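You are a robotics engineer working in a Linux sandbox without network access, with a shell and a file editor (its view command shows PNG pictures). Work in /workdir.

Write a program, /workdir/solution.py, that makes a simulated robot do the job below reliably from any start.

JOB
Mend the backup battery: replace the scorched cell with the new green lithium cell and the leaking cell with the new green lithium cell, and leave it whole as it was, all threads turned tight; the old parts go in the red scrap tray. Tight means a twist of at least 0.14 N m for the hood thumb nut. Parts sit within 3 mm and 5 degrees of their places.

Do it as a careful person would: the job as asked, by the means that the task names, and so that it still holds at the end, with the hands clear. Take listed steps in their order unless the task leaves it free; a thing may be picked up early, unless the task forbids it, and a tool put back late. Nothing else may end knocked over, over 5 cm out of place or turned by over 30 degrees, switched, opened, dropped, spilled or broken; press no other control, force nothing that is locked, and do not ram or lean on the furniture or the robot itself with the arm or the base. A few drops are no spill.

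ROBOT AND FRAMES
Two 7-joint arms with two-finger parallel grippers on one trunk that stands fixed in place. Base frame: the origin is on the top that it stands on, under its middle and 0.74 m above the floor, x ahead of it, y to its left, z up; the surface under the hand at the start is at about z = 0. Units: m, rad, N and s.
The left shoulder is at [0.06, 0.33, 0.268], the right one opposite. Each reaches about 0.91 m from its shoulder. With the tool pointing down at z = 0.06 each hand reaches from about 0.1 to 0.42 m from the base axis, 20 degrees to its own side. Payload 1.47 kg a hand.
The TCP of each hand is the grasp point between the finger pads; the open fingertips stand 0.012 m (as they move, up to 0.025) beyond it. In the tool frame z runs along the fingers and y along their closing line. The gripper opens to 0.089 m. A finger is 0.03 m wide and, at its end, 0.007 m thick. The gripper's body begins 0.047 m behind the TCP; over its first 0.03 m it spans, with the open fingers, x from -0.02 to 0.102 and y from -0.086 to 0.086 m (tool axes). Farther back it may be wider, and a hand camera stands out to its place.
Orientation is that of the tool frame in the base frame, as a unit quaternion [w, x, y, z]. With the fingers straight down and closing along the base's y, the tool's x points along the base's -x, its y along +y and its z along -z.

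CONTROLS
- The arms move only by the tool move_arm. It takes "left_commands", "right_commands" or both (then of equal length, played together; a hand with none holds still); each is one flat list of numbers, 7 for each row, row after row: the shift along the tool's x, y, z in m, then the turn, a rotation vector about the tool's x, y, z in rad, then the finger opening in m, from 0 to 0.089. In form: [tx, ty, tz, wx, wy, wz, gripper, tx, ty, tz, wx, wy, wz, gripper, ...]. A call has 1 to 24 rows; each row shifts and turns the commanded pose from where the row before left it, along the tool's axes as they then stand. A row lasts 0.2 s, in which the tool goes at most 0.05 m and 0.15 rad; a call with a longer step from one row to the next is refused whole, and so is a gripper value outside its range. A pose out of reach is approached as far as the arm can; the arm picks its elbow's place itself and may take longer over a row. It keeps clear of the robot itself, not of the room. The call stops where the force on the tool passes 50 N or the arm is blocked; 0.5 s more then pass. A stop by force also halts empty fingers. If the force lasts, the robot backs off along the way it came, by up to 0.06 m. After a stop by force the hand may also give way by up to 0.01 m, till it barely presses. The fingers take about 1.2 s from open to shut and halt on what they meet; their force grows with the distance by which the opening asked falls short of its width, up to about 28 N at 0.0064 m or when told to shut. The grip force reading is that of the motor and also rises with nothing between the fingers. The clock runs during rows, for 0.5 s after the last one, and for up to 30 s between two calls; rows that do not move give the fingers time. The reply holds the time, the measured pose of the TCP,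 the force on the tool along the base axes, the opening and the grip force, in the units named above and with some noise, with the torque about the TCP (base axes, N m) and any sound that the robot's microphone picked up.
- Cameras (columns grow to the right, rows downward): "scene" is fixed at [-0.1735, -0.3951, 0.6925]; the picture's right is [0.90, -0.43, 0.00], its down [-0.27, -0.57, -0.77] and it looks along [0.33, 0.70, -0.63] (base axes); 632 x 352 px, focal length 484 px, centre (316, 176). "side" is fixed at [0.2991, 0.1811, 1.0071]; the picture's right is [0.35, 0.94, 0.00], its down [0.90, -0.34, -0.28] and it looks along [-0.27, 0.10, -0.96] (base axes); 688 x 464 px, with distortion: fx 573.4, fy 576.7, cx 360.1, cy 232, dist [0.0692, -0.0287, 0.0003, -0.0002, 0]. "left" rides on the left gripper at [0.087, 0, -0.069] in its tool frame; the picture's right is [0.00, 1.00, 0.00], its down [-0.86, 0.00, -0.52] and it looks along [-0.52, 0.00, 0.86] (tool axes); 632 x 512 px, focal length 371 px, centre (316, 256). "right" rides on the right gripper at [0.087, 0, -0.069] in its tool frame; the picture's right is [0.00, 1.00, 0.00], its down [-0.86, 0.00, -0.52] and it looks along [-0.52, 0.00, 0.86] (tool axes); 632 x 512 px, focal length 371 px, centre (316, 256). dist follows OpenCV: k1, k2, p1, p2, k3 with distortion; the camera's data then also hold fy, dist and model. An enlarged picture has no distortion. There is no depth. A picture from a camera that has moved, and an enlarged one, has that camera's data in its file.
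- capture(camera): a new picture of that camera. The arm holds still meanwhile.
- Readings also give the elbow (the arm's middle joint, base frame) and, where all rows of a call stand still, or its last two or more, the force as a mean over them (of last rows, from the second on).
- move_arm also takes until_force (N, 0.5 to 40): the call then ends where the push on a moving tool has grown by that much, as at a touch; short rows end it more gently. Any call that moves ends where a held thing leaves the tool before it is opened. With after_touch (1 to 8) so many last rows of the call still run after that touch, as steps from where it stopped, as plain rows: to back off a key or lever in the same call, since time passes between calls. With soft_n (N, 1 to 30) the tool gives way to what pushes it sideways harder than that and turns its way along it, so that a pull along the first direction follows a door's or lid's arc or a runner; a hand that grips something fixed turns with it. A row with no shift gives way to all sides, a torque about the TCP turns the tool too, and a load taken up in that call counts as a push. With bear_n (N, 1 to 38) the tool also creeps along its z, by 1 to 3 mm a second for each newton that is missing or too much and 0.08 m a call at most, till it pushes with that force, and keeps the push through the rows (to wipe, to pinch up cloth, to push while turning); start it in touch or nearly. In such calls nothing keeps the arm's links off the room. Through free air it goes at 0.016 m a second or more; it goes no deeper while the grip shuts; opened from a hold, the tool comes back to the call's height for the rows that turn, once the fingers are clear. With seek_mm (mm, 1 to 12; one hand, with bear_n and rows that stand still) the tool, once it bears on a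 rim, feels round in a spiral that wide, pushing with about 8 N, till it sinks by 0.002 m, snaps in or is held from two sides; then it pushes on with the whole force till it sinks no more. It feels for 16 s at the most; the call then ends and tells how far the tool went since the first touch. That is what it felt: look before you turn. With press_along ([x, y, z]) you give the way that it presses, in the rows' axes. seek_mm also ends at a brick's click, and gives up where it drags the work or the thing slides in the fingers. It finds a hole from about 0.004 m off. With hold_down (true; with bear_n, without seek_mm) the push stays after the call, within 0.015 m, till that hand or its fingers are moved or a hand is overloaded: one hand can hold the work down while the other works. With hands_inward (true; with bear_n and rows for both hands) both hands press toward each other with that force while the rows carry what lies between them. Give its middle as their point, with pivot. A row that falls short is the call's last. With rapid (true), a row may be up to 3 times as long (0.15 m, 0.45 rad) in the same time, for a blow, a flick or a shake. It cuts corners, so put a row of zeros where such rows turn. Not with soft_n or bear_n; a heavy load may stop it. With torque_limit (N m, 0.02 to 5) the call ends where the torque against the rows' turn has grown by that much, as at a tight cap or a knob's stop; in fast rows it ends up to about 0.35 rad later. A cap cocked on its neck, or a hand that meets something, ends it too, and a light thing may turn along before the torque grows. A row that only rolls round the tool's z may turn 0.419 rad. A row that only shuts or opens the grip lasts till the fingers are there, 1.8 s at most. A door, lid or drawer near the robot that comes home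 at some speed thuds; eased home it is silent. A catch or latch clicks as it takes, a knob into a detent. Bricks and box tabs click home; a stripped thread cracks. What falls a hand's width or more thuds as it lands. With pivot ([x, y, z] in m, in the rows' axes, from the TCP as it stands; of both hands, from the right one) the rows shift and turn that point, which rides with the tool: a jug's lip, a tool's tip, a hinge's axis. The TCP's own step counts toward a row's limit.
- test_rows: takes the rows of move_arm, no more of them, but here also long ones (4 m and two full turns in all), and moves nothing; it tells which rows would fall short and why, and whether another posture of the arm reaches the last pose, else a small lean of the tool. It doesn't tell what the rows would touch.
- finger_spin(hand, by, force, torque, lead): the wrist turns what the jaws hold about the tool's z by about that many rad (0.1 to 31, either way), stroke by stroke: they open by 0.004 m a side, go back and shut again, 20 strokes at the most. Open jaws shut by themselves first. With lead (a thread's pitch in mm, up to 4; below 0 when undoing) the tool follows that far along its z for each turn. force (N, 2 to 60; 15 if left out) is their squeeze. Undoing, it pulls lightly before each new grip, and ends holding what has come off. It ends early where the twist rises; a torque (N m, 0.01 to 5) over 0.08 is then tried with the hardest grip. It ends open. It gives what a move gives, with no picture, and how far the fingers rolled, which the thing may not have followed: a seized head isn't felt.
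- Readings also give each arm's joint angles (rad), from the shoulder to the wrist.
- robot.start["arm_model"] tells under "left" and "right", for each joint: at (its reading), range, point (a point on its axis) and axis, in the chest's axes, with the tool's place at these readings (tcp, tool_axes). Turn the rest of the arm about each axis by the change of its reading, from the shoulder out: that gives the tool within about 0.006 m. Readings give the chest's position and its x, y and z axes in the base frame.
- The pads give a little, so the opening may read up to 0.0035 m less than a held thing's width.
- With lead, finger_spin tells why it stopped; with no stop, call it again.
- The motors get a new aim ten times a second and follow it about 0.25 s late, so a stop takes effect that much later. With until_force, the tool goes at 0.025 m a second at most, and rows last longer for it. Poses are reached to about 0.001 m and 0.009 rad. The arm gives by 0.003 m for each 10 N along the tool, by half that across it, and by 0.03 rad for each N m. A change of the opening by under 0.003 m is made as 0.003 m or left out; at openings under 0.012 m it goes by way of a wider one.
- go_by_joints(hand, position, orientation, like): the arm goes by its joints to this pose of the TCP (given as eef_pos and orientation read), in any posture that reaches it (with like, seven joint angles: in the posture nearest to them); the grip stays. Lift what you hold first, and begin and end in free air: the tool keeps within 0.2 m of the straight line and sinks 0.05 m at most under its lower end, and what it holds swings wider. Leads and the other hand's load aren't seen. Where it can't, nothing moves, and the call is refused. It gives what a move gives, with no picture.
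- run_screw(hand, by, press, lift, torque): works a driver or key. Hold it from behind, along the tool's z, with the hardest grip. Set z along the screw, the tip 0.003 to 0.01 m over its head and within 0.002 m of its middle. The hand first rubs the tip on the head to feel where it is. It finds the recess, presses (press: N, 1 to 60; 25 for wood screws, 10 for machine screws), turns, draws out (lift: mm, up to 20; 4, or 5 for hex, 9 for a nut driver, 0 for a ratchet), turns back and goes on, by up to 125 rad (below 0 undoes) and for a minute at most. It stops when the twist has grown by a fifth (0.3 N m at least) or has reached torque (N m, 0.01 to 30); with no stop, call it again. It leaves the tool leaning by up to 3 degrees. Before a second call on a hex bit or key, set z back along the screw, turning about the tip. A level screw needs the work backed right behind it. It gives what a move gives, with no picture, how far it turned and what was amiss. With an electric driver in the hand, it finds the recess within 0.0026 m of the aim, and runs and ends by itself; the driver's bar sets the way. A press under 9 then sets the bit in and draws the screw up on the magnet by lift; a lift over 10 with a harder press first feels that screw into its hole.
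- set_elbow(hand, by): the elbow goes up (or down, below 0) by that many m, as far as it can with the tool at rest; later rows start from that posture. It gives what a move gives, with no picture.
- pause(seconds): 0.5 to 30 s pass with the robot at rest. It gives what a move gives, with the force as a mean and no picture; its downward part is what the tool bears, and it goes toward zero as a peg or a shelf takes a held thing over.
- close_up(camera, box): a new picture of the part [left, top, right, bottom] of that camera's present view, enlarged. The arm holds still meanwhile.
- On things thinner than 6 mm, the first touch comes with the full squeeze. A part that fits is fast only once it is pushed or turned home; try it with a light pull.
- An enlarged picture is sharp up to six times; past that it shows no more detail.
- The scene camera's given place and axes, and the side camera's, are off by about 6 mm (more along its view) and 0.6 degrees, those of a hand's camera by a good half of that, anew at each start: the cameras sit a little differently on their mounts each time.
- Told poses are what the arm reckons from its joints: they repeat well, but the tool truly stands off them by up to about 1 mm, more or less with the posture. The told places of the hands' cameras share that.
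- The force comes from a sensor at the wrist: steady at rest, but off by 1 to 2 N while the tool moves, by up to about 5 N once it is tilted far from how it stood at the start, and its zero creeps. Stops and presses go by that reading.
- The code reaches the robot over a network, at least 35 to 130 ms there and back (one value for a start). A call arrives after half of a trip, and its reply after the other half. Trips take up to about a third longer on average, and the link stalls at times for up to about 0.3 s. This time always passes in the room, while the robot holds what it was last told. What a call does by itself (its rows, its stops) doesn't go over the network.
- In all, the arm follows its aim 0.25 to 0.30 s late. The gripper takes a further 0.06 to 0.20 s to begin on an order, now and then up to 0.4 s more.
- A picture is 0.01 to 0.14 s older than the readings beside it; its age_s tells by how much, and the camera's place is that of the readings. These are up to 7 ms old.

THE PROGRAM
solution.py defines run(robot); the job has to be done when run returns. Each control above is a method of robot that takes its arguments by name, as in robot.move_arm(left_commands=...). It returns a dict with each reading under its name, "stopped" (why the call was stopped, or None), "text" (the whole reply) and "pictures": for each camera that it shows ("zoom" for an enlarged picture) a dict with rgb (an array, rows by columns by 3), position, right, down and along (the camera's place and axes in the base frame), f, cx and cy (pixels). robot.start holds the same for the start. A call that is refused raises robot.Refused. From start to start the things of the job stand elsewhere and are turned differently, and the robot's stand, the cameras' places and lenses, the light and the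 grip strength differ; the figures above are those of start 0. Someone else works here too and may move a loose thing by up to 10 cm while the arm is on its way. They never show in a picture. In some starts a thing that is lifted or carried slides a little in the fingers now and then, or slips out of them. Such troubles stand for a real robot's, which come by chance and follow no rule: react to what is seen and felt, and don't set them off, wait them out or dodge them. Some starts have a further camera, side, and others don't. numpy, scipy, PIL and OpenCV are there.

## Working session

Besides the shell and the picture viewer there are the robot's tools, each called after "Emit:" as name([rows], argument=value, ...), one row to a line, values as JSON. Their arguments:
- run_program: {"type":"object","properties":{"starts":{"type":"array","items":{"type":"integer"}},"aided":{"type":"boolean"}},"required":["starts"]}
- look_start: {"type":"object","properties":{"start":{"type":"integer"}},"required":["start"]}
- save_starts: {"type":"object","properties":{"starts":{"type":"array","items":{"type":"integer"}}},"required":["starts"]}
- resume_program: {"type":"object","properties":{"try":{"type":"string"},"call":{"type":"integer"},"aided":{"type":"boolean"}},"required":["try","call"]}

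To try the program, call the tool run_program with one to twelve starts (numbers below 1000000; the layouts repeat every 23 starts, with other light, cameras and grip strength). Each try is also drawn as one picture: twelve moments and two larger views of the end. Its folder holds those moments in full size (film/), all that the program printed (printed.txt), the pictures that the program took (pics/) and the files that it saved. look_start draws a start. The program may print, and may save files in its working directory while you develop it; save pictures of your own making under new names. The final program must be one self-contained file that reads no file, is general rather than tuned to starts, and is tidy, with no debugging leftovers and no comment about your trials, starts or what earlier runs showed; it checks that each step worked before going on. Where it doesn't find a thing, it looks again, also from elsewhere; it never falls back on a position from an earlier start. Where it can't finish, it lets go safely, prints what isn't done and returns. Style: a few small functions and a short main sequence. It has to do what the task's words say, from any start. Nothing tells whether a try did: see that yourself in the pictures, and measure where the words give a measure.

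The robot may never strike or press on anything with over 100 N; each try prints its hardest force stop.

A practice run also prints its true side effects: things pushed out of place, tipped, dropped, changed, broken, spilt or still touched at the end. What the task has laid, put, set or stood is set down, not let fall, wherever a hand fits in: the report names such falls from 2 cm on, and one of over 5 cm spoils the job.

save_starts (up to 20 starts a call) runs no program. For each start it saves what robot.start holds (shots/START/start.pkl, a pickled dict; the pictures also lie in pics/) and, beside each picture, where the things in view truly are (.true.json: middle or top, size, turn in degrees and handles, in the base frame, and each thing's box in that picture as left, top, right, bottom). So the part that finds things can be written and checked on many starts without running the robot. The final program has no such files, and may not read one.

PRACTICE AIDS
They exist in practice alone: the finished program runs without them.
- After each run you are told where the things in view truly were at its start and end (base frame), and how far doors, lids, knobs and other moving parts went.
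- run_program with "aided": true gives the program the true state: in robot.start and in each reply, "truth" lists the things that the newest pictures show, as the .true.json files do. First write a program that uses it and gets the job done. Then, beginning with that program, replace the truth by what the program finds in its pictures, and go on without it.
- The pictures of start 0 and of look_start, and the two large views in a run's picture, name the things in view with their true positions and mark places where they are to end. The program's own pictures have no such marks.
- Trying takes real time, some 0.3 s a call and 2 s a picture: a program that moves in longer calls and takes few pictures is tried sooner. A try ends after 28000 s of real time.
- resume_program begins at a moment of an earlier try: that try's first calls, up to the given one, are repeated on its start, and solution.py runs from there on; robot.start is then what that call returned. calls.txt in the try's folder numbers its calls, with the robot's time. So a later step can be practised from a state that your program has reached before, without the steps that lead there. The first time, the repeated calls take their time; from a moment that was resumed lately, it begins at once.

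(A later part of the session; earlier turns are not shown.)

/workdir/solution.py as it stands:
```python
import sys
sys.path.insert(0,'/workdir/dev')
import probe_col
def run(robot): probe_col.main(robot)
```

```bash
cd /workdir && ls && wc -l src/*.py && cat dev/stub.sh && cat dev/harness.py && cat dev/build.py && cat dev/header.txt
```

```text
dev
pics
runs
shots
solution.py
src
start0
  187 src/a_motion.py
  228 src/b_vision.py
  314 src/c_room.py
  324 src/d_work.py
  370 src/e_job.py
 1423 total
#!/bin/bash
# usage: stub.sh ["extra python keyword args"]
cat > /workdir/solution.py <<F
import sys
sys.path.insert(0,'/workdir/dev')
import harness
def run(robot): harness.main(robot,$1)
F
import time, pickle, numpy as np, builtins, os, glob, traceback, sys, shutil
_log=open('log.txt','w')
def log(*a): builtins.print(*a,file=_log,flush=True)
def fmt(x):
    if isinstance(x,(float,np.floating)): return '%.3f'%x
    if isinstance(x,np.ndarray): return '['+' '.join(('%.4f' if np.max(np.abs(x))<0.7 else '%.2f')%v for v in x.ravel())+']'
    return str(x)
STATE={'tag':'','worker':None,'proxy':None}
def note(*a,tag=None):
    if tag: STATE['tag']=tag; a=(*a,'@%d'%STATE['proxy'].n)
    log(*[fmt(x) for x in a])
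class Done(BaseException): pass
class Proxy:
    def __init__(s,robot,n=0):
        s.r=robot; s.start=robot.start; s.Refused=robot.Refused; s.n=n; s.t0=time.time(); s.last=robot.start; s.tests=0; s.why=''
        os.makedirs('data',exist_ok=True)
    def __getattr__(s,name):
        f=getattr(s.r,name)
        def g(**k):
            s.n+=1
            try: r=f(**k)
            except s.Refused as e:
                log('#%d'%s.n,name,'REFUSED',e); raise
            if name=='test_rows':
                if 'every row' not in r['text']: s.tests+=1; s.why=r['text'][:160].replace('\n',' ')
                return r
            if s.tests: log('   (%d tests failed; last: %s)'%(s.tests,s.why)); s.tests=0
            if name in('capture','close_up'):
                import cv2
                w=STATE['worker']; pic=dict(list(r['pictures'].values())[0]); pic['png']=cv2.imencode('.png',pic.pop('rgb'))[1]
                st=dict(wood=w.wood,mount=STATE['View'].mount,held=w.held and w.bench.parts.index(w.held),grip=w.grip,parts=[(p.kind,p.pose,p.mounted,p.seat) for p in w.bench.parts]) if w else {}
                pickle.dump(dict(pic=pic,truth=r.get('truth'),tag=STATE['tag'],state=st,reply={a:b for a,b in s.last.items() if a not in('pictures','truth','text','arm_model')}),open('data/%04d.pkl'%s.n,'wb'))
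                log('#%d'%s.n,name)
            else:
                h='right' if ('right_commands' in k or k.get('hand')=='right') else 'left'
                s.last=r
                known=('time_s','left_','right_','chest','stopped')
                extra=[l[:150] for l in r['text'].split('\n') if l and not l.startswith(known) and 'joints allow' not in l and 'head pan' not in l and name!='set_elbow']
                kk={a:b for a,b in k.items() if 'commands' not in a and a not in('like','orientation','hand','press_along')}
                n=len(k.get(h+'_commands',[]))//7
                log('#%d'%s.n,'%.0f/%.0f'%(r['time_s'],time.time()-s.t0),name[:4],h[0],n,kk or '','p',r[h+'_eef_pos'],'F',r[h+'_contact_force'],'Tz',r[h+'_ft_torque'][2],'w',r[h+'_gripper_width'],'J',[round(j,1) for j in r[h+'_joint angles']],('STOP '+r['stopped'][:70]) if r['stopped'] else '',*extra)
            return r
        return g
def main(robot,patch=None,resume=None,stop=999,drop=None):
    """resume=(run dir name, call number): skips the attempts before that call."""
    src='\n'.join(open(f).read() for f in sorted(glob.glob('/workdir/src/*.py')))
    open('source.py','w').write(src); STATE['stop']=stop.get(which(robot),999) if isinstance(stop,dict) else stop; STATE['drop']=drop
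    G={'note':note,'__name__':'job'}; exec(compile(src,'source.py','exec'),G)
    init=G['Worker'].__init__
    def grab(self,r): init(self,r); STATE['worker']=self
    G['Worker'].__init__=grab; STATE['View']=G['View']
    p=Proxy(robot,resume[1] if resume else 0); STATE['proxy']=p
    att=G['attempt']; count=[0]
    if resume: G['clear_right_arm']=lambda w:None
    def attempt(worker,step,*things):
        b=worker.bench; i=count[0]; count[0]+=1
        if resume:
            f='/workdir/runs/%s/data/after_%02d.pk'%(resume[0],i)
            if os.path.exists(f) and pickle.load(open(f,'rb'))['n']<=resume[1]:
                shutil.copy(f,'data/'); return restore(G,worker,f)
        if i>=STATE.get('stop',999): raise Done()
        res=att(worker,step,*things); import resource; log('rss',resource.getrusage(resource.RUSAGE_SELF).ru_maxrss//1024,'cpu %.0f'%time.process_time())
        pickle.dump(dict(n=p.n,res=[b.parts.index(q) for q in res] if isinstance(res,(list,tuple)) else (res and b.parts.index(res)),home=b.home,parts=[dict(vars(q)) for q in b.parts],heights=b.room and b.room.heights,wood=worker.wood,mount=G['View'].mount,aim=worker.arm.aim,opening=worker.arm.opening),open('data/after_%02d.pk'%i,'wb'))
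        return res
    G['attempt']=attempt
    if patch: patch(G)
    if drop: inject(G,list(drop.get(which(robot),[])) if isinstance(drop,dict) else list(drop))
    try: G['run'](p)
    except Done: log('DONE')
    except Exception:
        log(traceback.format_exc()); raise
def restore(G,worker,file):
    s=pickle.load(open(file,'rb')); b=worker.bench
    for q,d in zip(b.parts,s['parts']): q.pose,q.mounted,q.seat=d['pose'],d['mounted'],d['seat']
    b.home=s.get('home'); b.room=G['Room']([]); b.room.heights=s['heights']; worker.wood=s['wood']; G['View'].mount=s['mount']; G['View'].calibrated=True; worker.arm.opening=s['opening']
    if b.first_views is None:
        from load import shots
        run=file.split('/')[3]; run=STATE.get('first',run)
        b.first_views=[G['View'](d['pic'],s['wood']) for d in shots(run,0,40)][:10]
    return [b.parts[i] for i in s['res']] if isinstance(s['res'],list) else (s['res'] and b.parts[s['res']])

def inject(G,plan):
    """plan: (kind, mode, value): at the next park of that kind, drop it with a tilt, or lay it upside down."""
    park=G['Worker'].park; shift,turn=G['shift'],G['turn']
    def hooked(w,*a):
        if plan and w.held.kind==plan[0][0]:
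            kind,mode,val=plan.pop(0); part=w.held; note('INJECT',kind,mode,val)
            if mode=='flip':
                f=part.flipped; part.flipped=part.upright
                try: G['turn_over'](w)
                finally: part.flipped=f
                park(w); part.lose(); raise G['Trouble']('injected flip')
            if mode=='beside':
                B=w.bench.battery.pose; d,h,tilt=val; up=shift(z=0.02)@w.arm.aim; off=min((B[:3,1]*d,-B[:3,1]*d),key=lambda o:G['radius'](B[:3,3]+o))
                if d<0: off=-off
                g=shift(*off)@up; g[2,3]=max(g[2,3],0.15); g2=g.copy(); g2[2,3]=h
                w.follow([up,g,g2@turn(y=tilt)]); w.arm.fingers(part.width+0.012); w.arm.felt(); w.arm.move([g]); w.arm.fingers(0.0); w.check_hold()
            goal=w.reachable([w.bench.free_poses(part,part.upright,w.grip)],margin=0.012)@G['inv'](w.grip)
            tilt,height,dx,dy=val
            w.approach(goal); w.follow([shift(dx,dy,height+0.08)@goal,shift(dx,dy,height)@goal@turn(y=tilt)])
            w.arm.fingers(0.06); w.arm.felt(); w.arm.fingers(0.0); w.check_hold()
        return park(w,*a)
    G['Worker'].park=hooked

def which(robot):
    import re
    m=re.search(r'start(\d+)',os.getcwd()); log('cwd',os.getcwd())
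    return int(m.group(1)) if m else -1
import glob,re,ast
src=open('/workdir/dev/header.txt').read()+''.join(open(f).read() for f in sorted(glob.glob('/workdir/src/*.py')))
src=''.join(l for l in src.splitlines(True) if not re.match(r'\s*note\(',l))
ast.parse(src); assert 'note(' not in src
open('/workdir/solution.py','w').write(src)
print(len(src.splitlines()),'lines; longest',max(map(len,src.splitlines())))
"""Mends the backup battery with the left arm and its camera.

The bench is mapped and the parts are found by fitting their outlines and colours to the pictures.
The nuts, the hood and the board come off, the two bad cells go to the tray, the new ones go in,
and all is put together again. Each step checks its result; after a mishap the bench is looked over anew.
"""
```

```bash
cd /workdir && cat src/a_motion.py src/b_vision.py
```

```text
import contextlib
import functools
import itertools

import cv2
import numpy as np
from scipy.ndimage import maximum_filter1d
from scipy.optimize import least_squares
from scipy.spatial import ConvexHull
from scipy.spatial.transform import Rotation

SHOULDER, MAST = np.array([0.06, 0.33]), np.zeros(2)
ROOMY = 0.20
WIDE, HIGH, MOST_ROLL = 0.089, 0.34, 2.65
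DOWN = np.diag([-1.0, 1.0, -1.0, 1.0])
inv, norm = np.linalg.inv, np.linalg.norm


class Trouble(Exception):
    """A step did not work."""


class OutOfReach(Trouble):
    """The hand cannot get at a part."""


def shift(x=0.0, y=0.0, z=0.0):
    pose = np.eye(4)
    pose[:3, 3] = x, y, z
    return pose


def turn(x=0.0, y=0.0, z=0.0):
    pose = np.eye(4)
    pose[:3, :3] = Rotation.from_rotvec([x, y, z]).as_matrix()
    return pose


def from_step(step):
    return shift(*step[:3]) @ turn(*step[3:6])


def to_step(pose):
    return np.r_[pose[:3, 3], Rotation.from_matrix(pose[:3, :3]).as_rotvec()]


def apply(pose, points):
    return points @ pose[:3, :3].T + pose[:3, 3]


def yaw_of(pose):
    return np.arctan2(-pose[..., 0, 1], pose[..., 1, 1])


def tool_pose(position, yaw, tilt=0.0):
    """Fingers down, camera looking along yaw; a positive tilt lowers the camera's side."""
    return shift(*position) @ turn(z=yaw) @ turn(y=-tilt) @ DOWN


def bearing(point):
    return np.arctan2(point[..., 1] - SHOULDER[1], point[..., 0] - SHOULDER[0])


def radius(point, centre=SHOULDER):
    return norm(point[..., :2] - centre, axis=-1)


def wrist(pose):
    return pose[..., :3, 3] - 0.3 * pose[..., :3, 2]


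def wrist_roll(pose):
    """The hand's yaw against the arm's bearing; the wrist cannot pass through zero."""
    return (bearing(wrist(pose)) - yaw_of(pose)) % (2 * np.pi)


def awkwardness(pose):
    """How far the wrist is rolled from its middle; far more where it comes too near the arm's column."""
    too_near = radius(wrist(pose)) < 0.12 + 0.18 * norm(pose[..., :2, 2], axis=-1)
    return abs(wrist_roll(pose) - np.pi) + 10 * too_near


def spins(pose, count):
    return [pose @ turn(z=2 * np.pi * k / count) for k in range(count)]


def route(start, goal, height):
    """Poses up to that height, round the mast and the arm's column, and down to the goal."""
    ends = [wrist(start), wrist(goal)]
    leans = [turn(z=-yaw_of(pose)) @ shift(*-pose[:3, 3]) @ pose for pose in (start, goal)]
    lean = to_step(inv(leans[0]) @ leans[1])
    length = norm(ends[1][:2] - ends[0][:2])
    count = int(max(length / 0.05, abs(wrist_roll(goal) - wrist_roll(start)) / 0.5, norm(lean) / 0.3)) + 1
    poses = []
    for t in np.linspace(0, 1, count + 1):
        point = (1 - t) * ends[0][:2] + t * ends[1][:2]
        for centre in (MAST, SHOULDER):
            least = min(ROOMY, radius(ends[0], centre) + 3 * t * length, radius(ends[1], centre) + 3 * (1 - t) * length)
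            point = centre + (point - centre) * max(1, least / radius(point, centre))
        yaw = bearing(point) - (1 - t) * wrist_roll(start) - t * wrist_roll(goal)
        attitude = turn(z=yaw) @ leans[0] @ from_step(t * lean)
        poses.append(shift(*point - wrist(attitude)[:2], height) @ attitude)
    return poses + [goal]


class Arm:
    """Moves one arm to absolute poses and keeps track of its commanded pose."""

    def __init__(self, robot, side):
        self.robot, self.side, self.reply = robot, side, robot.start
        self.aim, self.opening = self.pose(), WIDE

    def read(self, name):
        return np.array(self.reply[f"{self.side}_{name}"])

    def pose(self):
        w, x, y, z = self.read("orientation")
        return from_step(np.r_[self.read("eef_pos"), Rotation.from_quat([x, y, z, w]).as_rotvec()])

    def commands(self, steps):
        return {f"{self.side}_commands": [float(v) for step in steps for v in (*step, self.opening)]}

    def send(self, steps, trust=0.0, **limits):
        """Plays rows; returns why they stopped, or None."""
        for first in range(0, len(steps), 24):
            self.reply = self.robot.move_arm(**self.commands(steps[first:first + 24]), **limits)
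            for step in steps[first:first + 24]:
                self.aim = self.aim @ from_step(step)
            miss = to_step(inv(self.aim) @ self.pose())
            if self.reply["stopped"] or norm(miss[:3]) > 0.006:
                self.aim = self.pose()
                return self.reply["stopped"] or "out of reach"
            self.aim = self.aim @ from_step(trust * miss)
        return None

    def move(self, poses, pace=0.045, trust=0.4, **limits):
        steps, here = [], self.aim
        for pose in poses:
            whole = to_step(inv(here) @ pose)
            count = int(max(norm(whole[:3]) / pace, norm(whole[3:]) / 0.14)) + 1
            back = turn(*-whole[3:] / count)[:3, :3]
            steps += [np.r_[np.linalg.matrix_power(back, k) @ whole[:3], whole[3:]] / count for k in range(count)]
            here = pose
        return self.send(steps, trust, **limits)

    def reaches(self, poses):
        steps = [to_step(inv(a) @ b) for a, b in zip([self.aim] + poses, poses)]
        return "every row is in reach" in self.robot.test_rows(**self.commands(steps))["text"]

    def fingers(self, opening):
        self.opening = opening
        self.send([np.zeros(6)])
        return float(self.read("gripper_width"))

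    def straighten(self):
        """Brings the elbow back up over the line from the shoulder to the hand."""
        if abs(np.sin(self.read("joint angles")[2])) > 0.5:
            self.reply = self.robot.set_elbow(hand=self.side, by=0.3)

    def take_posture(self, pose, joints):
        """Goes to the pose in the posture nearest to these angles, if there is a way; needs free air round the hand."""
        x, y, z, w = Rotation.from_matrix(pose[:3, :3]).as_quat().tolist()
        with contextlib.suppress(self.robot.Refused):
            self.reply = self.robot.go_by_joints(hand=self.side, position=pose[:3, 3].tolist(), orientation=[w, x, y, z],
                                                 like=list(map(float, joints)))
            self.aim = self.pose()

    def unfold(self):
        """Goes up, and turns a wound-up wrist or a twisted shoulder back."""
        self.move([shift(z=max(0, HIGH - self.aim[2, 3])) @ self.aim])
        joints, rest = self.read("joint angles"), tool_pose((0.25, 0.45, 0.38), np.pi)
        if abs(joints[6]) > 2.2:
            self.move([self.aim @ turn(z=0.4 * joints[6])])
        if abs(joints[0]) > 2 or abs(joints[2]) > 1.2 or abs(joints[4]) > 2 or joints[5] < 0:
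            self.move(route(self.aim, rest, 0.38))
            self.take_posture(rest, [-0.56, -0.8, 0, 2.3, 0, 1.6, -0.56])

    def swing_aside(self):
        """Leans the elbow to the side on which the folded arm can pass its own column."""
        joints = self.read("joint angles")
        if joints[2] > -0.1:
            self.take_posture(self.aim, joints + (joints[2] + 0.3) * np.array([0.7, 0, -1, 0, -1, 0, 0.7]))

    def felt(self):
        """Mean force and torque at rest."""
        self.send([np.zeros(6)] * 2)
        return np.r_[self.read("contact_force"), self.read("ft_torque")]


# Colour classes: least and greatest log(red/green), log(green/blue) and log brightness.
COLOURS = {
    "wood": ((0.11, 0.245, -2.0), (0.23, 0.415, 2.0)),
    "grey": ((-0.08, -0.04, -0.45), (0.10, 0.20, 2.0)),
    "dark": ((-0.20, -0.15, -5.0), (0.20, 0.22, -0.4)),
    "black": ((-0.3, -0.3, -5.0), (0.5, 0.7, -0.35)),
    "green": ((-2.0, 0.18, -3.0), (-0.12, 1.0, 2.0)),
    "red": ((0.45, -0.25, -3.0), (2.5, 0.35, 2.0)),
    "brass": ((0.05, 0.55, -3.0), (0.75, 2.0, 2.0)),
    "blue": ((-2.5, -2.0, -3.0), (-0.09, 0.11, 2.0)),
    "not wood": ((0.07, 0.19, -5.0), (0.28, 0.48, 2.0)),
}
WOOD = np.array([0.17, 0.33, 0.0], np.float32)
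BINS, UP = 8, (0, 0, 1)
rng = np.random.default_rng(0)


def marks_at(points, tangents, normals, colour=None, bulge=0.0):
    """Rows of place, direction, facing, outline offset and picture layer (-1 for an edge)."""
    layer = BINS + list(COLOURS).index(colour) if colour else -1
    return np.hstack([*np.broadcast_arrays(points, tangents, normals), np.full((len(points), 2), (bulge, layer))])


def circle(size, z=0.0, colour=None, wall=False, count=24):
    angles = np.arange(count) * 2 * np.pi / count
    out = np.c_[np.cos(angles), np.sin(angles), 0 * angles]
    return marks_at(out * size + (0, 0, z), np.cross(UP, out), out if wall else UP, colour)


def line(a, b, colour=None, bulge=0.0, count=12):
    return marks_at(np.linspace(a, b, count + 2)[1:-1], np.subtract(b, a), UP, colour, bulge)


def rectangle(length, width, z=0.0, colour=None):
    corners = np.array([(1, 1, 2), (1, -1, 2), (-1, -1, 2), (-1, 1, 2)]) * (length, width, z) / 2
    return np.vstack([line(a, b, colour, count=int(6 + 70 * norm(a - b))) for a, b in zip(corners, np.roll(corners, 1, 0))])


def walls(size, top, bottom, colour=None):
    return np.vstack([line((0, 0, top), (0, 0, bottom), colour, bulge, 8) for bulge in (size, -size)])


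def bands(size, heights, colour=None, count=12):
    return np.vstack([circle(size, z, colour, True, count) for z in heights])


def moved(marks, *offset):
    return marks + np.r_[offset, np.zeros(8)]


def beneath(*marks):
    return np.vstack(marks) * np.where(np.arange(11) == 8, -1, 1)


def pair(marks, spacing):
    return np.vstack([moved(marks, x, 0, 0) for x in (-spacing, spacing)])


def box(low, high, step=0.006):
    """Points on the faces of a box."""
    axes = [np.linspace(a, b, int(abs(b - a) / step) + 2) for a, b in zip(low, high)]
    points = np.stack(np.meshgrid(*axes), -1).reshape(-1, 3)
    return points[(np.isclose(points, low) | np.isclose(points, high)).any(1)]


def finger_reach(opening):
    return np.interp(opening, [0.02, 0.04, 0.055, 0.07, WIDE], [0.0253, 0.0243, 0.0221, 0.0189, 0.0125])


def finger_boxes(opening):
    tip = finger_reach(opening)
    return [box((-0.015, side * (opening / 2 + inner), tip - back), (0.015, side * (opening / 2 + outer), tip - front))
            for side in (-1, 1)
            for inner, outer, front, back in ((0, 0.007, 0, 0.022), (0, 0.013, 0.022, 0.06), (0.005, 0.042, 0.045, 0.075))]


@functools.cache
def hand_points(opening):
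    """Points on the fingers, their knuckles, the gripper's body, the camera and the wrist."""
    knuckles = 0.052 + 0.38 * opening
    return np.vstack([*finger_boxes(opening), box((-0.02, -knuckles, -0.077), (0.02, knuckles, -0.04)),
                      box((-0.02, -0.055, -0.077), (0.04, 0.055, -0.047)), box((0.04, -0.023, -0.105), (0.118, 0.023, -0.052)),
                      box((-0.06, -0.048, -0.33), (0.048, 0.048, -0.077), 0.015)])


@functools.cache
def hand_corners(opening):
    return hand_points(opening)[ConvexHull(hand_points(opening)).vertices]


def chroma(rgb):
    light = np.log(cv2.GaussianBlur(rgb.astype(np.float32), (0, 0), 1.0) + 6)
    return cv2.transform(light, np.array([(1, -1, 0), (0, 1, -1), (0, 1, 0)], np.float32))


def wood_colour(pictures):
    pixels = np.vstack([chroma(picture["rgb"])[::4, ::4].reshape(-1, 3) for picture in pictures])
    return np.median(pixels[(abs(pixels[:, :2] - (0.17, 0.4)) < (0.22, 0.2)).all(1)], 0)


def edge_layers(rgb):
    """How clearly an edge of each direction runs through each pixel, from 0 to 1."""
    smooth = cv2.GaussianBlur(rgb.astype(np.float32), (0, 0), 0.9)
    gx, gy = (cv2.Sobel(smooth, -1, *order) / 8 for order in ((1, 0), (0, 1)))
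    xx, xy, yy = (cv2.transform(a * b, np.ones((1, 3))) for a, b in ((gx, gx), (gx, gy), (gy, gy)))
    nearby = cv2.blur(cv2.dilate(xx + yy, np.ones((5, 5))), (5, 5)) + (1.5 + 0.025 * smooth[..., 1]) ** 2
    angles = np.arange(BINS, dtype=np.float32) * np.float32(2 * np.pi / BINS)
    layers = [np.maximum((xx - yy) * np.cos(a) + 2 * xy * np.sin(a), 0) / nearby for a in angles]
    return [0.8 * layer + 0.6 * cv2.GaussianBlur(layer, (0, 0), 3) for layer in layers]


class View:
    """A picture of the hand's camera, as layers of edges and colours; these are 0 only where the view is blocked."""
    mount, calibrated, FULL = np.eye(4), False, 180

    def __init__(self, picture, wood, hidden=()):
        self.told = shift(*picture["position"])
        self.told[:3, :3] = np.c_[picture["right"], picture["down"], picture["along"]]
        self.focal, self.centre = float(picture["f"]), np.float32([picture["cx"], picture["cy"]]) - 0.5
        self.rgb, self.cast = picture["rgb"], wood - WOOD
        colour = chroma(self.rgb) - self.cast
        masks = {name: cv2.inRange(colour, *limits) / np.float32(255) for name, limits in COLOURS.items()}
        masks["brass"][self.rgb[..., 0] > 250] = 1
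        masks = [cv2.blur(1 - mask if name.startswith("not") else mask, (3, 3)) for name, mask in masks.items()]
        self.layers = np.array([np.uint8(1.5 + View.FULL * layer) for layer in edge_layers(self.rgb) + masks])
        blind = np.pad(np.zeros(np.subtract(colour.shape[:2], 4), np.uint8), 2, constant_values=1)
        for points in hidden:
            cv2.fillConvexPoly(blind, cv2.convexHull(self.project(points).astype(np.int32)), 1)
        self.layers[:, cv2.dilate(blind, np.ones((5, 5))) > 0] = 0

    def shows(self, colour):
        return np.uint8(self.layers[BINS + list(COLOURS).index(colour)] > View.FULL / 2)

    def pixels(self, x, y, z):
        scale = self.focal / np.maximum(z, 0.005)
        return x * scale + self.centre[0], y * scale + self.centre[1]

    def project(self, points):
        return np.stack(self.pixels(*np.moveaxis(apply(inv(self.told @ View.mount), points), -1, 0)), -1)

    def sample(self, points):
        """The colours at these points; NaN where the view is blocked."""
        colour = np.where(self.layers[0, ..., None], chroma(self.rgb) - self.cast, np.nan)
        return cv2.remap(colour, np.float32(self.project(points)[None]), None, cv2.INTER_LINEAR, borderMode=cv2.BORDER_REPLICATE)[0]

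    def match(self, marks, poses):
        """How well each mark shows at each pose, and how much it counts there."""
        seen, marks = np.float32(inv(self.told @ View.mount) @ poses)[:, :3].swapaxes(0, 1), np.float32(marks.T)
        point, tangent, normal = (seen[..., :3] @ marks[i:i + 3] for i in (0, 3, 6))
        point += seen[..., 3:]
        across = point[[1, 2, 0]] * tangent[[2, 0, 1]] - point[[2, 0, 1]] * tangent[[1, 2, 0]]
        height, width = self.layers.shape[1:]
        column, row = self.pixels(*point + across * (marks[9] / norm(across, axis=0)))
        direction = np.int32(np.arctan2(across[1], across[0]) * (BINS / np.pi) + BINS + 0.5) % BINS
        row = row.clip(0, height - 1) + height * np.where(marks[10] < 0, np.float32(direction), marks[10])
        value = cv2.remap(self.layers.reshape(-1, width), column.clip(0, width - 1), row, cv2.INTER_LINEAR)
        facing = (-3 * (normal * point).sum(0) / norm(point, axis=0)).clip(np.float32(marks[9] != 0), 1)
        return (np.float32(value) - 1) / View.FULL, facing * (value > 0)


def score(marks, views, poses):
    """Geometric mean of how well the edges and each of the colours show, for each pose."""
    layers = np.unique(marks[:, 10])
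    groups = np.float32(marks[:, 10:] == layers)
    shown, counted = 0, 0.04 * len(views) * groups.sum(0)
    for view in views:
        value, weight = view.match(marks, poses)
        shown, counted = shown + (value * weight) @ groups, counted + weight @ groups
    shares = np.where(layers < 0, 1, groups.sum(0) / max(1, (marks[:, 10] >= 0).sum()))
    return np.exp(np.log(0.03 + shown / counted) @ shares / shares.sum())


def novelty(marks, views, earlier, poses):
    """The score, less what the same marks scored in earlier views, if there are any."""
    return score(marks, views, poses) - (score(marks, earlier, poses) if earlier else 0)


def best_of(marks, views, poses, count, earlier=()):
    scores = np.concatenate([novelty(marks, views, earlier, poses[i:i + 200]) for i in range(0, len(poses), 200)])
    return np.argsort(-scores)[:count]


def fit(marks, views, guess, spread, tries=600):
    """The best pose within the spread (shifts and turns in the guess's axes) and its score."""
    def poses(steps):
        result = np.tile(np.eye(4), (len(steps), 1, 1))
        result[:, :3, 3], result[:, :3, :3] = steps[:, :3], Rotation.from_rotvec(steps[:, 3:]).as_matrix()
        return guess @ result

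    spread = np.array(spread)
    steps = rng.uniform(-1, 1, (tries, 6)) * rng.uniform(0, 1, (tries, 1)) ** 0.5 * spread
    steps[0] = 0
    steps = steps[best_of(marks, views, poses(steps), 40)]
    scores = score(marks, views, poses(steps))
    for _ in range(150):
        a, b, leader = steps[rng.permutation(40)], steps[rng.permutation(40)], np.argsort(-scores)[rng.integers(8, size=40)]
        trial = (steps + rng.uniform(0.3, 1, (40, 1)) * (steps[leader] - steps) + 0.6 * (a - b)).clip(-spread, spread)
        fresh = score(marks, views, poses(trial))
        steps[fresh > scores], scores = trial[fresh > scores], np.maximum(fresh, scores)
        if np.ptp(scores) < 0.001:
            break
    return poses(steps)[scores.argmax()], scores.max()


def calibrate(views, nuts):
    """Finds how the camera sits on its mount, from two nuts seen in many views; returns the pose of the battery under them."""
    values = np.r_[np.zeros(6), np.ravel(nuts)]
    for reach in (0.014, 0.004):
        View.mount, sights = from_step(values), []
        for view, i in itertools.product(views, (6, 9)):
            pose, quality = fit(NUT, [view], shift(*values[i:i + 3]), [reach] * 3 + [0] * 3, 2500)
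            if quality > 0.55:
                sights.append((view, i, view.project(pose[:3, 3])))

        def misses(trial):
            View.mount = from_step(trial)
            pixels = [view.project(trial[i:i + 3]) - pixel for view, i, pixel in sights]
            return np.r_[np.ravel(pixels) / 0.4, trial[:6] / 0.006, (trial[8::3] - NUT_TOP) / 0.0006]

        values = least_squares(misses, values, x_scale=0.001, loss="soft_l1").x
    if len(sights) < 8 or np.percentile(abs(misses(values)), 80) > 2.5:
        raise Trouble("the views of the battery do not agree")
    View.calibrated = True
    note("calibrated", len(sights), values[:6] * 1000, np.percentile(abs(misses(values)), [50, 80, 100]), norm(values[6:8] - values[9:11]))
    first, second = values[6:8], values[9:11]
    return shift(*(first + second) / 2) @ turn(z=np.arctan2(*(second - first)[::-1]))
```

```bash
cd /workdir && cat src/c_room.py
```

```text
# The parts, each in its own frame: origin in the middle of its top, x along its length.
STUD, NUT_TOP, SOCKETS, PITCH, THREAD = 0.074, 0.107, (-0.045, -0.015, 0.015, 0.045), 0.0008, 0.005
NUT = np.vstack([circle(0.0109, count=32), circle(0.0024, count=32), circle(0.007, colour="brass", count=12),
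                 bands(0.0109, [0, -0.009], count=24), bands(0.0105, [-0.0045], "brass"), walls(0.0109, 0, -0.009),
                 beneath(circle(0.0109, -0.009, count=32), circle(0.0058, -0.013, count=12), circle(0.0024, -0.013, count=32),
                         circle(0.0085, -0.009, "brass", count=12))])
HOOD = np.vstack([rectangle(0.176, 0.052), pair(circle(0.003, count=10), STUD), rectangle(0.168, 0.044, colour="grey"),
                  beneath(rectangle(0.176, 0.052, -0.023), pair(circle(0.003, -0.002, count=10), STUD),
                          rectangle(0.14, 0.02, -0.002, "grey"))])
BOARD = np.vstack([rectangle(0.168, 0.038), pair(circle(0.005, 0.0144, count=16), STUD),
                   rectangle(0.16, 0.032, colour="red"), circle(0.006, 0.012, "dark", count=8),
                   beneath(rectangle(0.168, 0.038, -0.0016), rectangle(0.16, 0.032, -0.0016, "red"),
                           *(pair(circle(0.004, -0.002, count=12), x) for x in SOCKETS[2:]))])
CELL_TOP = np.vstack([circle(0.0072, -0.0006), circle(0.0036, count=12)])
CELL = np.vstack([CELL_TOP, walls(0.0092, -0.001, -0.065), bands(0.0092, [-0.0008, -0.065])])
PLUS_END = np.vstack([bands(0.0092, [-0.003, -0.0085]), bands(0.0092, [-0.0018], "green"), bands(0.0092, [-0.0058], "black")])
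NEW_CELL = np.vstack([CELL, PLUS_END, bands(0.0092, [-0.012, -0.028, -0.044, -0.061], "green")])
OLD_CELL = np.vstack([CELL, circle(0.0082, -0.0008, "green", count=12),
                      bands(0.0092, [-0.005, -0.02, -0.04, -0.06], "not wood")])
BASE = np.vstack([rectangle(0.176, 0.064, 0.008), rectangle(0.168, 0.058, 0.008, "dark")])
STUDS = pair(np.vstack([walls(0.0025, NUT_TOP, 0.095), circle(0.0023, NUT_TOP, count=10)]), STUD)
TRAY = np.vstack([rectangle(0.11, 0.13), rectangle(0.09, 0.11, -0.01, "red")])
HOLDER = np.vstack([rectangle(0.1, 0.06, -0.014), pair(circle(0.0125, count=16), 0.024), rectangle(0.09, 0.03, -0.014, "dark")])


def block(length, width, bottom, top=0.0):
    return box((-length / 2, -width / 2, bottom), (length / 2, width / 2, top), 0.004)


# kind: marks, body, height of the grip, width between the fingers, depth to which it is threaded on or in
KINDS = {
    "nut": (NUT, [block(0.02, 0.02, -0.013)], 0.0005, 0.022, 0.008),
    "hood": (HOOD, [block(0.176, 0.052, -0.023)], -0.009, 0.052, 0.016),
    "board": (BOARD, [block(0.168, 0.038, -0.003), block(0.16, 0.02, 0, 0.015)], 0.0135, 0.022, 0.031),
    "new cell": (NEW_CELL, [block(0.016, 0.016, -0.065)], -0.011, 0.0184, 0.017),
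    "old cell": (OLD_CELL, [block(0.016, 0.016, -0.065)], -0.011, 0.0184, 0.017),
    "battery": (BASE, [block(0.176, 0.064, 0, 0.008), block(0.12, 0.028, 0, 0.027), STUDS[:, :3]], 0.085, 0.052, 0),
    "tray": (TRAY, [block(0.11, 0.13, -0.026, -0.022), TRAY[TRAY[:, 10] < 0, :3]], 0, 0, 0),
    "holder": (HOLDER, [block(0.1, 0.06, -0.02, -0.014), block(0.072, 0.024, -0.02)], 0, 0, 0),
}


class Part:
    """A thing of the job. Its seat is its pose in the battery, if it has one."""

    def __init__(self, kind, seat=None):
        self.kind, self.seat, self.mounted, self.lost = kind, seat, seat is not None, False
        self.pose = self.last = None
        self.marks, body, self.hold, self.width, self.entry = KINDS[kind]
        self.body = np.vstack(body)
        self.low, self.high = self.body.min(0), self.body.max(0)
        self.shape = kind.split()[-1]
        self.round, self.cell = self.shape in ("nut", "cell"), self.shape == "cell"
        self.centre, self.upright = (self.low + self.high) / 2, shift(z=-self.low[2])
        self.flipped = shift(z=self.high[2]) @ turn(y=np.pi)
        self.lying = shift(-self.centre[2], 0, self.width / 2) @ turn(y=np.pi / 2)
        self.rests = [self.upright] + {"cell": [shift(z=0.071), self.lying, self.lying], "nut": [self.lying, self.flipped],
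                                       "hood": [self.flipped], "board": [self.flipped]}.get(self.shape, [])

    def lose(self):
        self.pose, self.last, self.lost = None, self.pose, True

    def fallen(self):
        return self.lost and self.entry > 0 and not self.mounted

    def middle(self, pose):
        return apply(pose, self.centre)

    def span(self, grip):
        """The width between the fingers in this grip: a part may also be held by its ends, its edges or a spacer."""
        size = self.high - self.low
        if abs(grip[1, 2]) > 0.7:
            return size[2]
        if grip[2, 2] > 0 and not self.round:
            return size[1]
        return 0.01 if self.kind == "board" and abs(inv(grip)[0, 3]) > 0.05 else self.width

    def tool_at(self, pose, grip):
        """The tool's pose with the part held there, raised a little if the hand would touch the bench."""
        tool = pose @ inv(grip)
        lowest = (tool[..., 2, :3] @ hand_corners(self.span(grip)).T).min(-1) + tool[..., 2, 3]
        tool[..., 2, 3] += np.clip(0.002 - lowest, 0, 0.017)
        return tool

    def covers(self, point, margin=0.0):
        inside = apply(inv(self.pose), point)
        return (inside > self.low - margin).all() and (inside < self.high + margin).all()

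    def spread(self, pose, sideways, upward, turning):
        """The search range in the part's own axes, for a part that rests on something level."""
        level = abs(pose[2, :3])
        return np.r_[sideways + level * (upward - sideways), level * turning * (not self.round or level[2] < 0.5)]

    def tumbled(self, views, pose):
        """A part that fell may lie at a slant or the other way up; takes such a pose where it fits clearly better."""
        def refit(guess, spread):
            found, quality = fit(marks, views, guess, spread, 2000)
            note("   tumbled?", quality, found[:3, 2], apply(found, marks[:, :3])[:, 2].min() * 1000)
            return found, quality + 20 * min(0, apply(found, marks[:, :3])[:, 2].min() + 0.001)

        marks, slant = moved(self.marks, *-self.centre), 1.6 if self.shape == "nut" else 0.5
        pose, best = pose @ shift(*self.centre), -1
        for flip in (0,) if self.cell else (0, np.pi):
            level = refit(pose @ turn(x=flip), self.spread(pose, 0.006, 0.014, 0.1))
            for (other, quality), gain in ((level, 0), (refit(level[0], (0.006, 0.006, 0.006, slant, slant, 0.1)), 0.04)):
                if quality > best + gain + 0.008 * flip:
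                    pose, best = other, quality
        return pose @ shift(*-self.centre), best


def grow(image, size):
    return cv2.dilate(image, cv2.getStructuringElement(cv2.MORPH_ELLIPSE, (2 * round(size) + 1,) * 2))


class Room:
    """Heights over the bench: space is free wherever a camera has seen bare wood through it, or low blue cloth."""
    CORNER, STEP, SHAPE, TALL = np.array([-0.1, -0.5]), 0.004, (190, 310), 0.3
    GRID = np.stack(np.indices(SHAPE), -1) * STEP + CORNER

    def __init__(self, views):
        self.heights, self.soft = np.full(self.SHAPE, self.TALL, np.float32), np.zeros(self.SHAPE, bool)
        for view in views:
            ground = cv2.morphologyEx(np.dstack([view.shows("wood"), view.shows("blue")]), cv2.MORPH_OPEN, np.ones((5, 5)))
            for z in np.arange(0, min(self.TALL, view.told[2, 3] - 0.05), 0.008):
                pixels = view.project(np.dstack([self.GRID, np.full(self.SHAPE, z)])).astype(np.float32)
                wood, cloth = np.moveaxis(cv2.remap(ground, pixels, None, cv2.INTER_NEAREST) > 0, 2, 0)
                self.heights[(wood | cloth & (z > 0.045)) & (self.heights > z)] = z
                self.soft |= cloth & (0 < z < 0.02)
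        self.heights = cv2.morphologyEx(self.heights, cv2.MORPH_CLOSE, np.ones((3, 3)))
        column = radius(self.GRID) < 0.085
        self.heights[column] = np.minimum(self.heights[column], 0.012)
        self.heights[-4:] = self.heights[radius(self.GRID, MAST) < 0.03] = 1.0

    def cells(self, points):
        index = np.round((points[..., :2] - self.CORNER) / self.STEP).astype(int).clip(0, np.subtract(self.SHAPE, 1))
        return index[..., 0], index[..., 1]

    def stamp(self, points, heights):
        np.maximum.at(heights, self.cells(points), points[:, 2])
        return heights

    def footprint(self, points, margin):
        return grow(self.stamp(points + (0, 0, 1), 0 * self.heights), margin / self.STEP) > 0

    def agreement(self, points, known, least):
        """Near 1 where these points fill a bump of the map that has bare wood or known parts round it."""
        around = self.footprint(points, 0.012) & ~self.footprint(points, 0.004)
        bare = (self.heights == 0) | self.footprint(known, 0.008)
        return (grow(self.heights, 2)[self.cells(points)] > 0).mean() * (least + (1 - least) * bare[around].mean())

    def search(self, part, marks, views, earlier, allowed):
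        """Likely poses of a part that rests on the bench, or on something if it was lost; best first."""
        places = self.GRID[(self.heights > 0) & (self.heights < 0.2) & (radius(self.GRID) < 0.62)]
        poses = np.tile(np.eye(4), (100000 if part.lost else 50000, 1, 1))
        poses[:, :3, :3] = Rotation.from_rotvec(np.outer(rng.uniform(0, 2 * np.pi, len(poses)), UP)).as_matrix()
        poses[:, :2, 3] = rng.choice(places, len(poses)) + rng.uniform(-0.002, 0.002, (len(poses), 2))
        poses[50000:, 2, 3] = rng.uniform(0, self.heights[self.cells(poses[50000:, :3, 3])])
        poses = poses @ rng.choice(part.rests, len(poses))
        colours = marks[marks[:, 10] >= 0]
        poses = poses[best_of(colours[::len(colours) // 24], views, poses, 4000, earlier)]
        seeds = []
        for pose in poses[best_of(marks, views, poses, 1000, earlier)]:
            if len(seeds) < 10 and allowed(pose) and all(norm(pose[:3, 3] - seed[:3, 3]) > 0.015 for seed in seeds):
                seeds.append(pose)
        return seeds


class Bench:
    """What is known of the things on the bench."""

    def __init__(self):
        self.battery, self.tray, self.holder = Part("battery"), Part("tray"), Part("holder")
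        self.nuts = [Part("nut", shift(x, 0, NUT_TOP)) for x in (-STUD, STUD)]
        self.hood, self.board = Part("hood", shift(z=0.094)), Part("board", shift(z=0.0766))
        self.cells = [Part("old cell", shift(x, 0, 0.075)) for x in SOCKETS]
        self.spares = [Part("new cell"), Part("new cell")]
        self.parts = [self.battery, self.tray, self.holder, self.hood, self.board, *self.nuts, *self.spares, *self.cells]
        self.room = self.home = self.first_views = None

    def others(self, part):
        """The parts of known place, without this one and what is mounted on it."""
        return [other for other in self.parts
                if other.pose is not None and other is not part and not (other.mounted and part is self.battery)]

    def bodies(self, without):
        return np.vstack([np.zeros((1, 3)), *(apply(part.pose, part.body) for part in self.others(without))])

    def heights(self, without, margin=0.0):
        return grow(self.room.stamp(self.bodies(without), self.room.heights.copy()), margin / Room.STEP)

    def marks(self, part):
        if part is not self.battery:
            return part.marks
        nuts = [nut for nut in self.nuts if nut.mounted]
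        covers = [cover for cover in (self.hood, self.board) if cover.mounted][:1]
        cells = [cell for cell in self.cells + self.spares if cell.mounted and not covers]
        return np.vstack([BASE, *[STUDS] * (2 - len(nuts)), *(moved(top.marks, *top.seat[:3, 3]) for top in nuts + covers),
                          *(moved(CELL_TOP, *cell.seat[:3, 3]) for cell in cells)])

    def update(self, part, pose):
        part.pose = pose
        for other in self.parts:
            if other.mounted and part is self.battery:
                other.pose = pose @ other.seat

    def overlap(self, points, poses, margin, without):
        """How far the points would have to rise to be clear, at each of these poses."""
        heights = self.heights(without, margin)
        return np.array([(heights[self.room.cells(there)] - there[:, 2]).max() for there in (apply(pose, points) for pose in poses)])

    def free_poses(self, part, rest, grip):
        """Poses of a held part on the bare bench, the near, roomy and handy ones first."""
        if not -0.35 > (rest @ inv(grip))[2, 2] or abs((rest @ inv(grip))[2, 1]) > 0.1:
            return []
        bare = self.heights(part) == 0
        for lying in (other for other in self.others(part) if other.pose[2, 2] < 0.7):
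            bare &= ~self.room.footprint(apply(lying.pose, lying.body), 0.03)
        clear = cv2.distanceTransform(np.uint8(bare), cv2.DIST_L2, 3) * Room.STEP
        spots = Room.GRID[::3, ::3][(clear[::3, ::3] > 0.03) & (abs(radius(Room.GRID[::3, ::3]) - 0.33) < 0.13)]
        poses = np.array([shift(*spot) @ frame @ rest for frame in spins(turn(z=yaw_of(part.pose)), 16) for spot in spots])
        outline = box(part.low, part.high, 0.02) @ poses[:, :3, :3].swapaxes(1, 2) + poses[:, None, :3, 3]
        room = clear[self.room.cells(outline)].min(1)
        roll = awkwardness(poses @ inv(grip))
        cost = (norm(poses[:, :2, 3] - part.pose[:2, 3], axis=1) - 5 * np.minimum(room, 0.04) + 0.03 * roll
                + 2 * np.maximum(abs(radius(poses[:, :3, 3]) - 0.31) - 0.07, 0))
        return [poses[i] for i in np.argsort(cost) if room[i] > 0.012 and roll[i] < MOST_ROLL]

    def confirm(self, part, views, least, reach=0.008):
        """Refines a part's pose; tells whether it is still about where it was."""
        spread = part.spread(part.pose, reach, 0.002 if len(views) > 1 else 0.0005, 12 * reach)
        pose, quality = fit(self.marks(part), views, part.pose, spread)
        if quality < 0.65 and part in (self.hood, self.board) and not part.mounted:
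            slid = fit(part.marks, views, pose, spread * (13, 0.5, 1, 0.3, 0.3, 0.3), 2000)
            pose, quality = slid if slid[1] > quality + 0.05 else (pose, quality)
        part.lost |= bool(0.3 < quality < 0.5 and part.entry and not part.cell and not part.mounted)
        if len(views) > 1 and part.fallen():
            pose, quality = part.tumbled(views, pose)
        if part.kind == "new cell" and pose[2, 2] < 0.5 and len(views) > 1:
            other = pose @ shift(z=-0.0325) @ turn(x=np.pi) @ shift(z=0.0325)
            other = fit(part.marks, views, other, part.spread(other, 0.012, 0.002, 0.1))[0]
            here, there = score(PLUS_END, views, np.array([pose, other]))
            note("polarity", here, there)
            pose = other if there > max(here, 0.3) else pose
        note("confirm", part.kind, quality, (pose - part.pose)[:3, 3] * 1000, pose[:3, 3], np.degrees(yaw_of(pose)))
        if not part.round and not part.mounted and radius(pose[:3, 3], part.pose[:2, 3]) > 0.003:
            least += 0.17
        if quality > least:
            self.update(part, pose)
        return quality > least

    def find(self, part, views, earlier, least):
        """Searches the bench for a part; with earlier views, only among what has changed since."""
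        def allowed(pose):
            solid = [other for other in self.others(part) if other.round or not (other is self.holder or part.fallen())]
            return not any(other.covers(part.middle(pose), 0.003 + 0.004 * part.lost + 0.009 * (other.kind == part.kind == "nut"))
                           for other in solid)

        def merit(pose):
            agreement = self.room.agreement(apply(pose, part.body), known, 1 if earlier else 0.1 + 0.3 * part.lost)
            return novelty(marks, views, earlier, pose[None])[0] * agreement * allowed(pose)

        marks, reach, known = self.marks(part), 0.01 if part.round else 0.016, self.bodies(part)
        leaning = np.array([0, 0, 0.008, 0.3, 0.2, 0]) * (part.fallen() and not part.round)
        poses = [fit(marks, views, seed, np.maximum(part.spread(seed, reach, 0.003, 0.3), leaning), 300)[0]
                 for seed in self.room.search(part, marks, views, earlier, allowed)]
        pose = max(poses, key=merit, default=None)
        note("find", part.kind, *["(%.0f %.0f %.0f up%.1f: %.2f)" % (*part.middle(p) * 1000, p[2, 2], merit(p)) for p in sorted(poses, key=merit)[::-1]])
        if poses and merit(pose) > least:
            reverse = part.last is not None and pose[:3, 0] @ part.last[:3, 0] < 0
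            self.update(part, pose @ turn(z=np.pi * reverse))
            self.confirm(part, views, 0.28)

    def check(self, part, views):
        """Refines the pose of a part from close views; it has to be where it is expected."""
        if not views or (part.mounted and not self.confirm(self.battery, views, 0.25)):
            raise Trouble("the battery is not where it was")
        if not self.confirm(part, views, 0.25 if part is self.battery else 0.33):
            part.mounted = False
            raise Trouble(f"the {part.kind} is not where it should be")

    def seated(self, part):
        return part.mounted and norm((part.pose - self.battery.pose @ part.seat)[:3, 3]) < 0.003

    def check_seat(self, part, views):
        """Looks whether a part that seems loose sits on the battery after all."""
        seat = self.battery.pose @ part.seat
        pose, quality = fit(part.marks, views, seat, part.spread(seat, 0.006, 0.006, 0.05))
        note("in seat?", part.kind, quality, (pose - seat)[:3, 3] * 1000)
        if quality > 0.4:
            part.pose, part.mounted = pose, True

    def take_stock(self, views, parts):
        """Maps the bench anew and finds those of the parts that are loose."""
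        self.room = Room(views)
        for part in parts:
            if part.seat is not None and not part.mounted and self.battery.pose is not None:
                self.check_seat(part, views)
        loose = [part for part in parts if not part.mounted]
        for part in loose:
            if part.pose is not None and not self.confirm(part, views, 0.42 if part.fallen() else 0.33):
                part.lose()
        for part in loose:
            for earlier, least in [(self.first_views, 0.17)] * part.lost + [((), 0.28 + 0.05 * part.lost)]:
                if part.pose is None:
                    self.find(part, views, earlier, least)
            if self.battery.pose is None:
                raise Trouble("the battery is not to be seen")
        for part in filter(Part.fallen, self.others(None)):
            near = self.room.soft & self.room.footprint(apply(part.pose, part.body), 0.04)
            self.room.heights[near] = np.minimum(self.room.heights[near], 0.001)
        self.room.heights[self.room.footprint(self.bodies(None), 0.012)] = 0
        self.first_views = self.first_views or views[:10]
```

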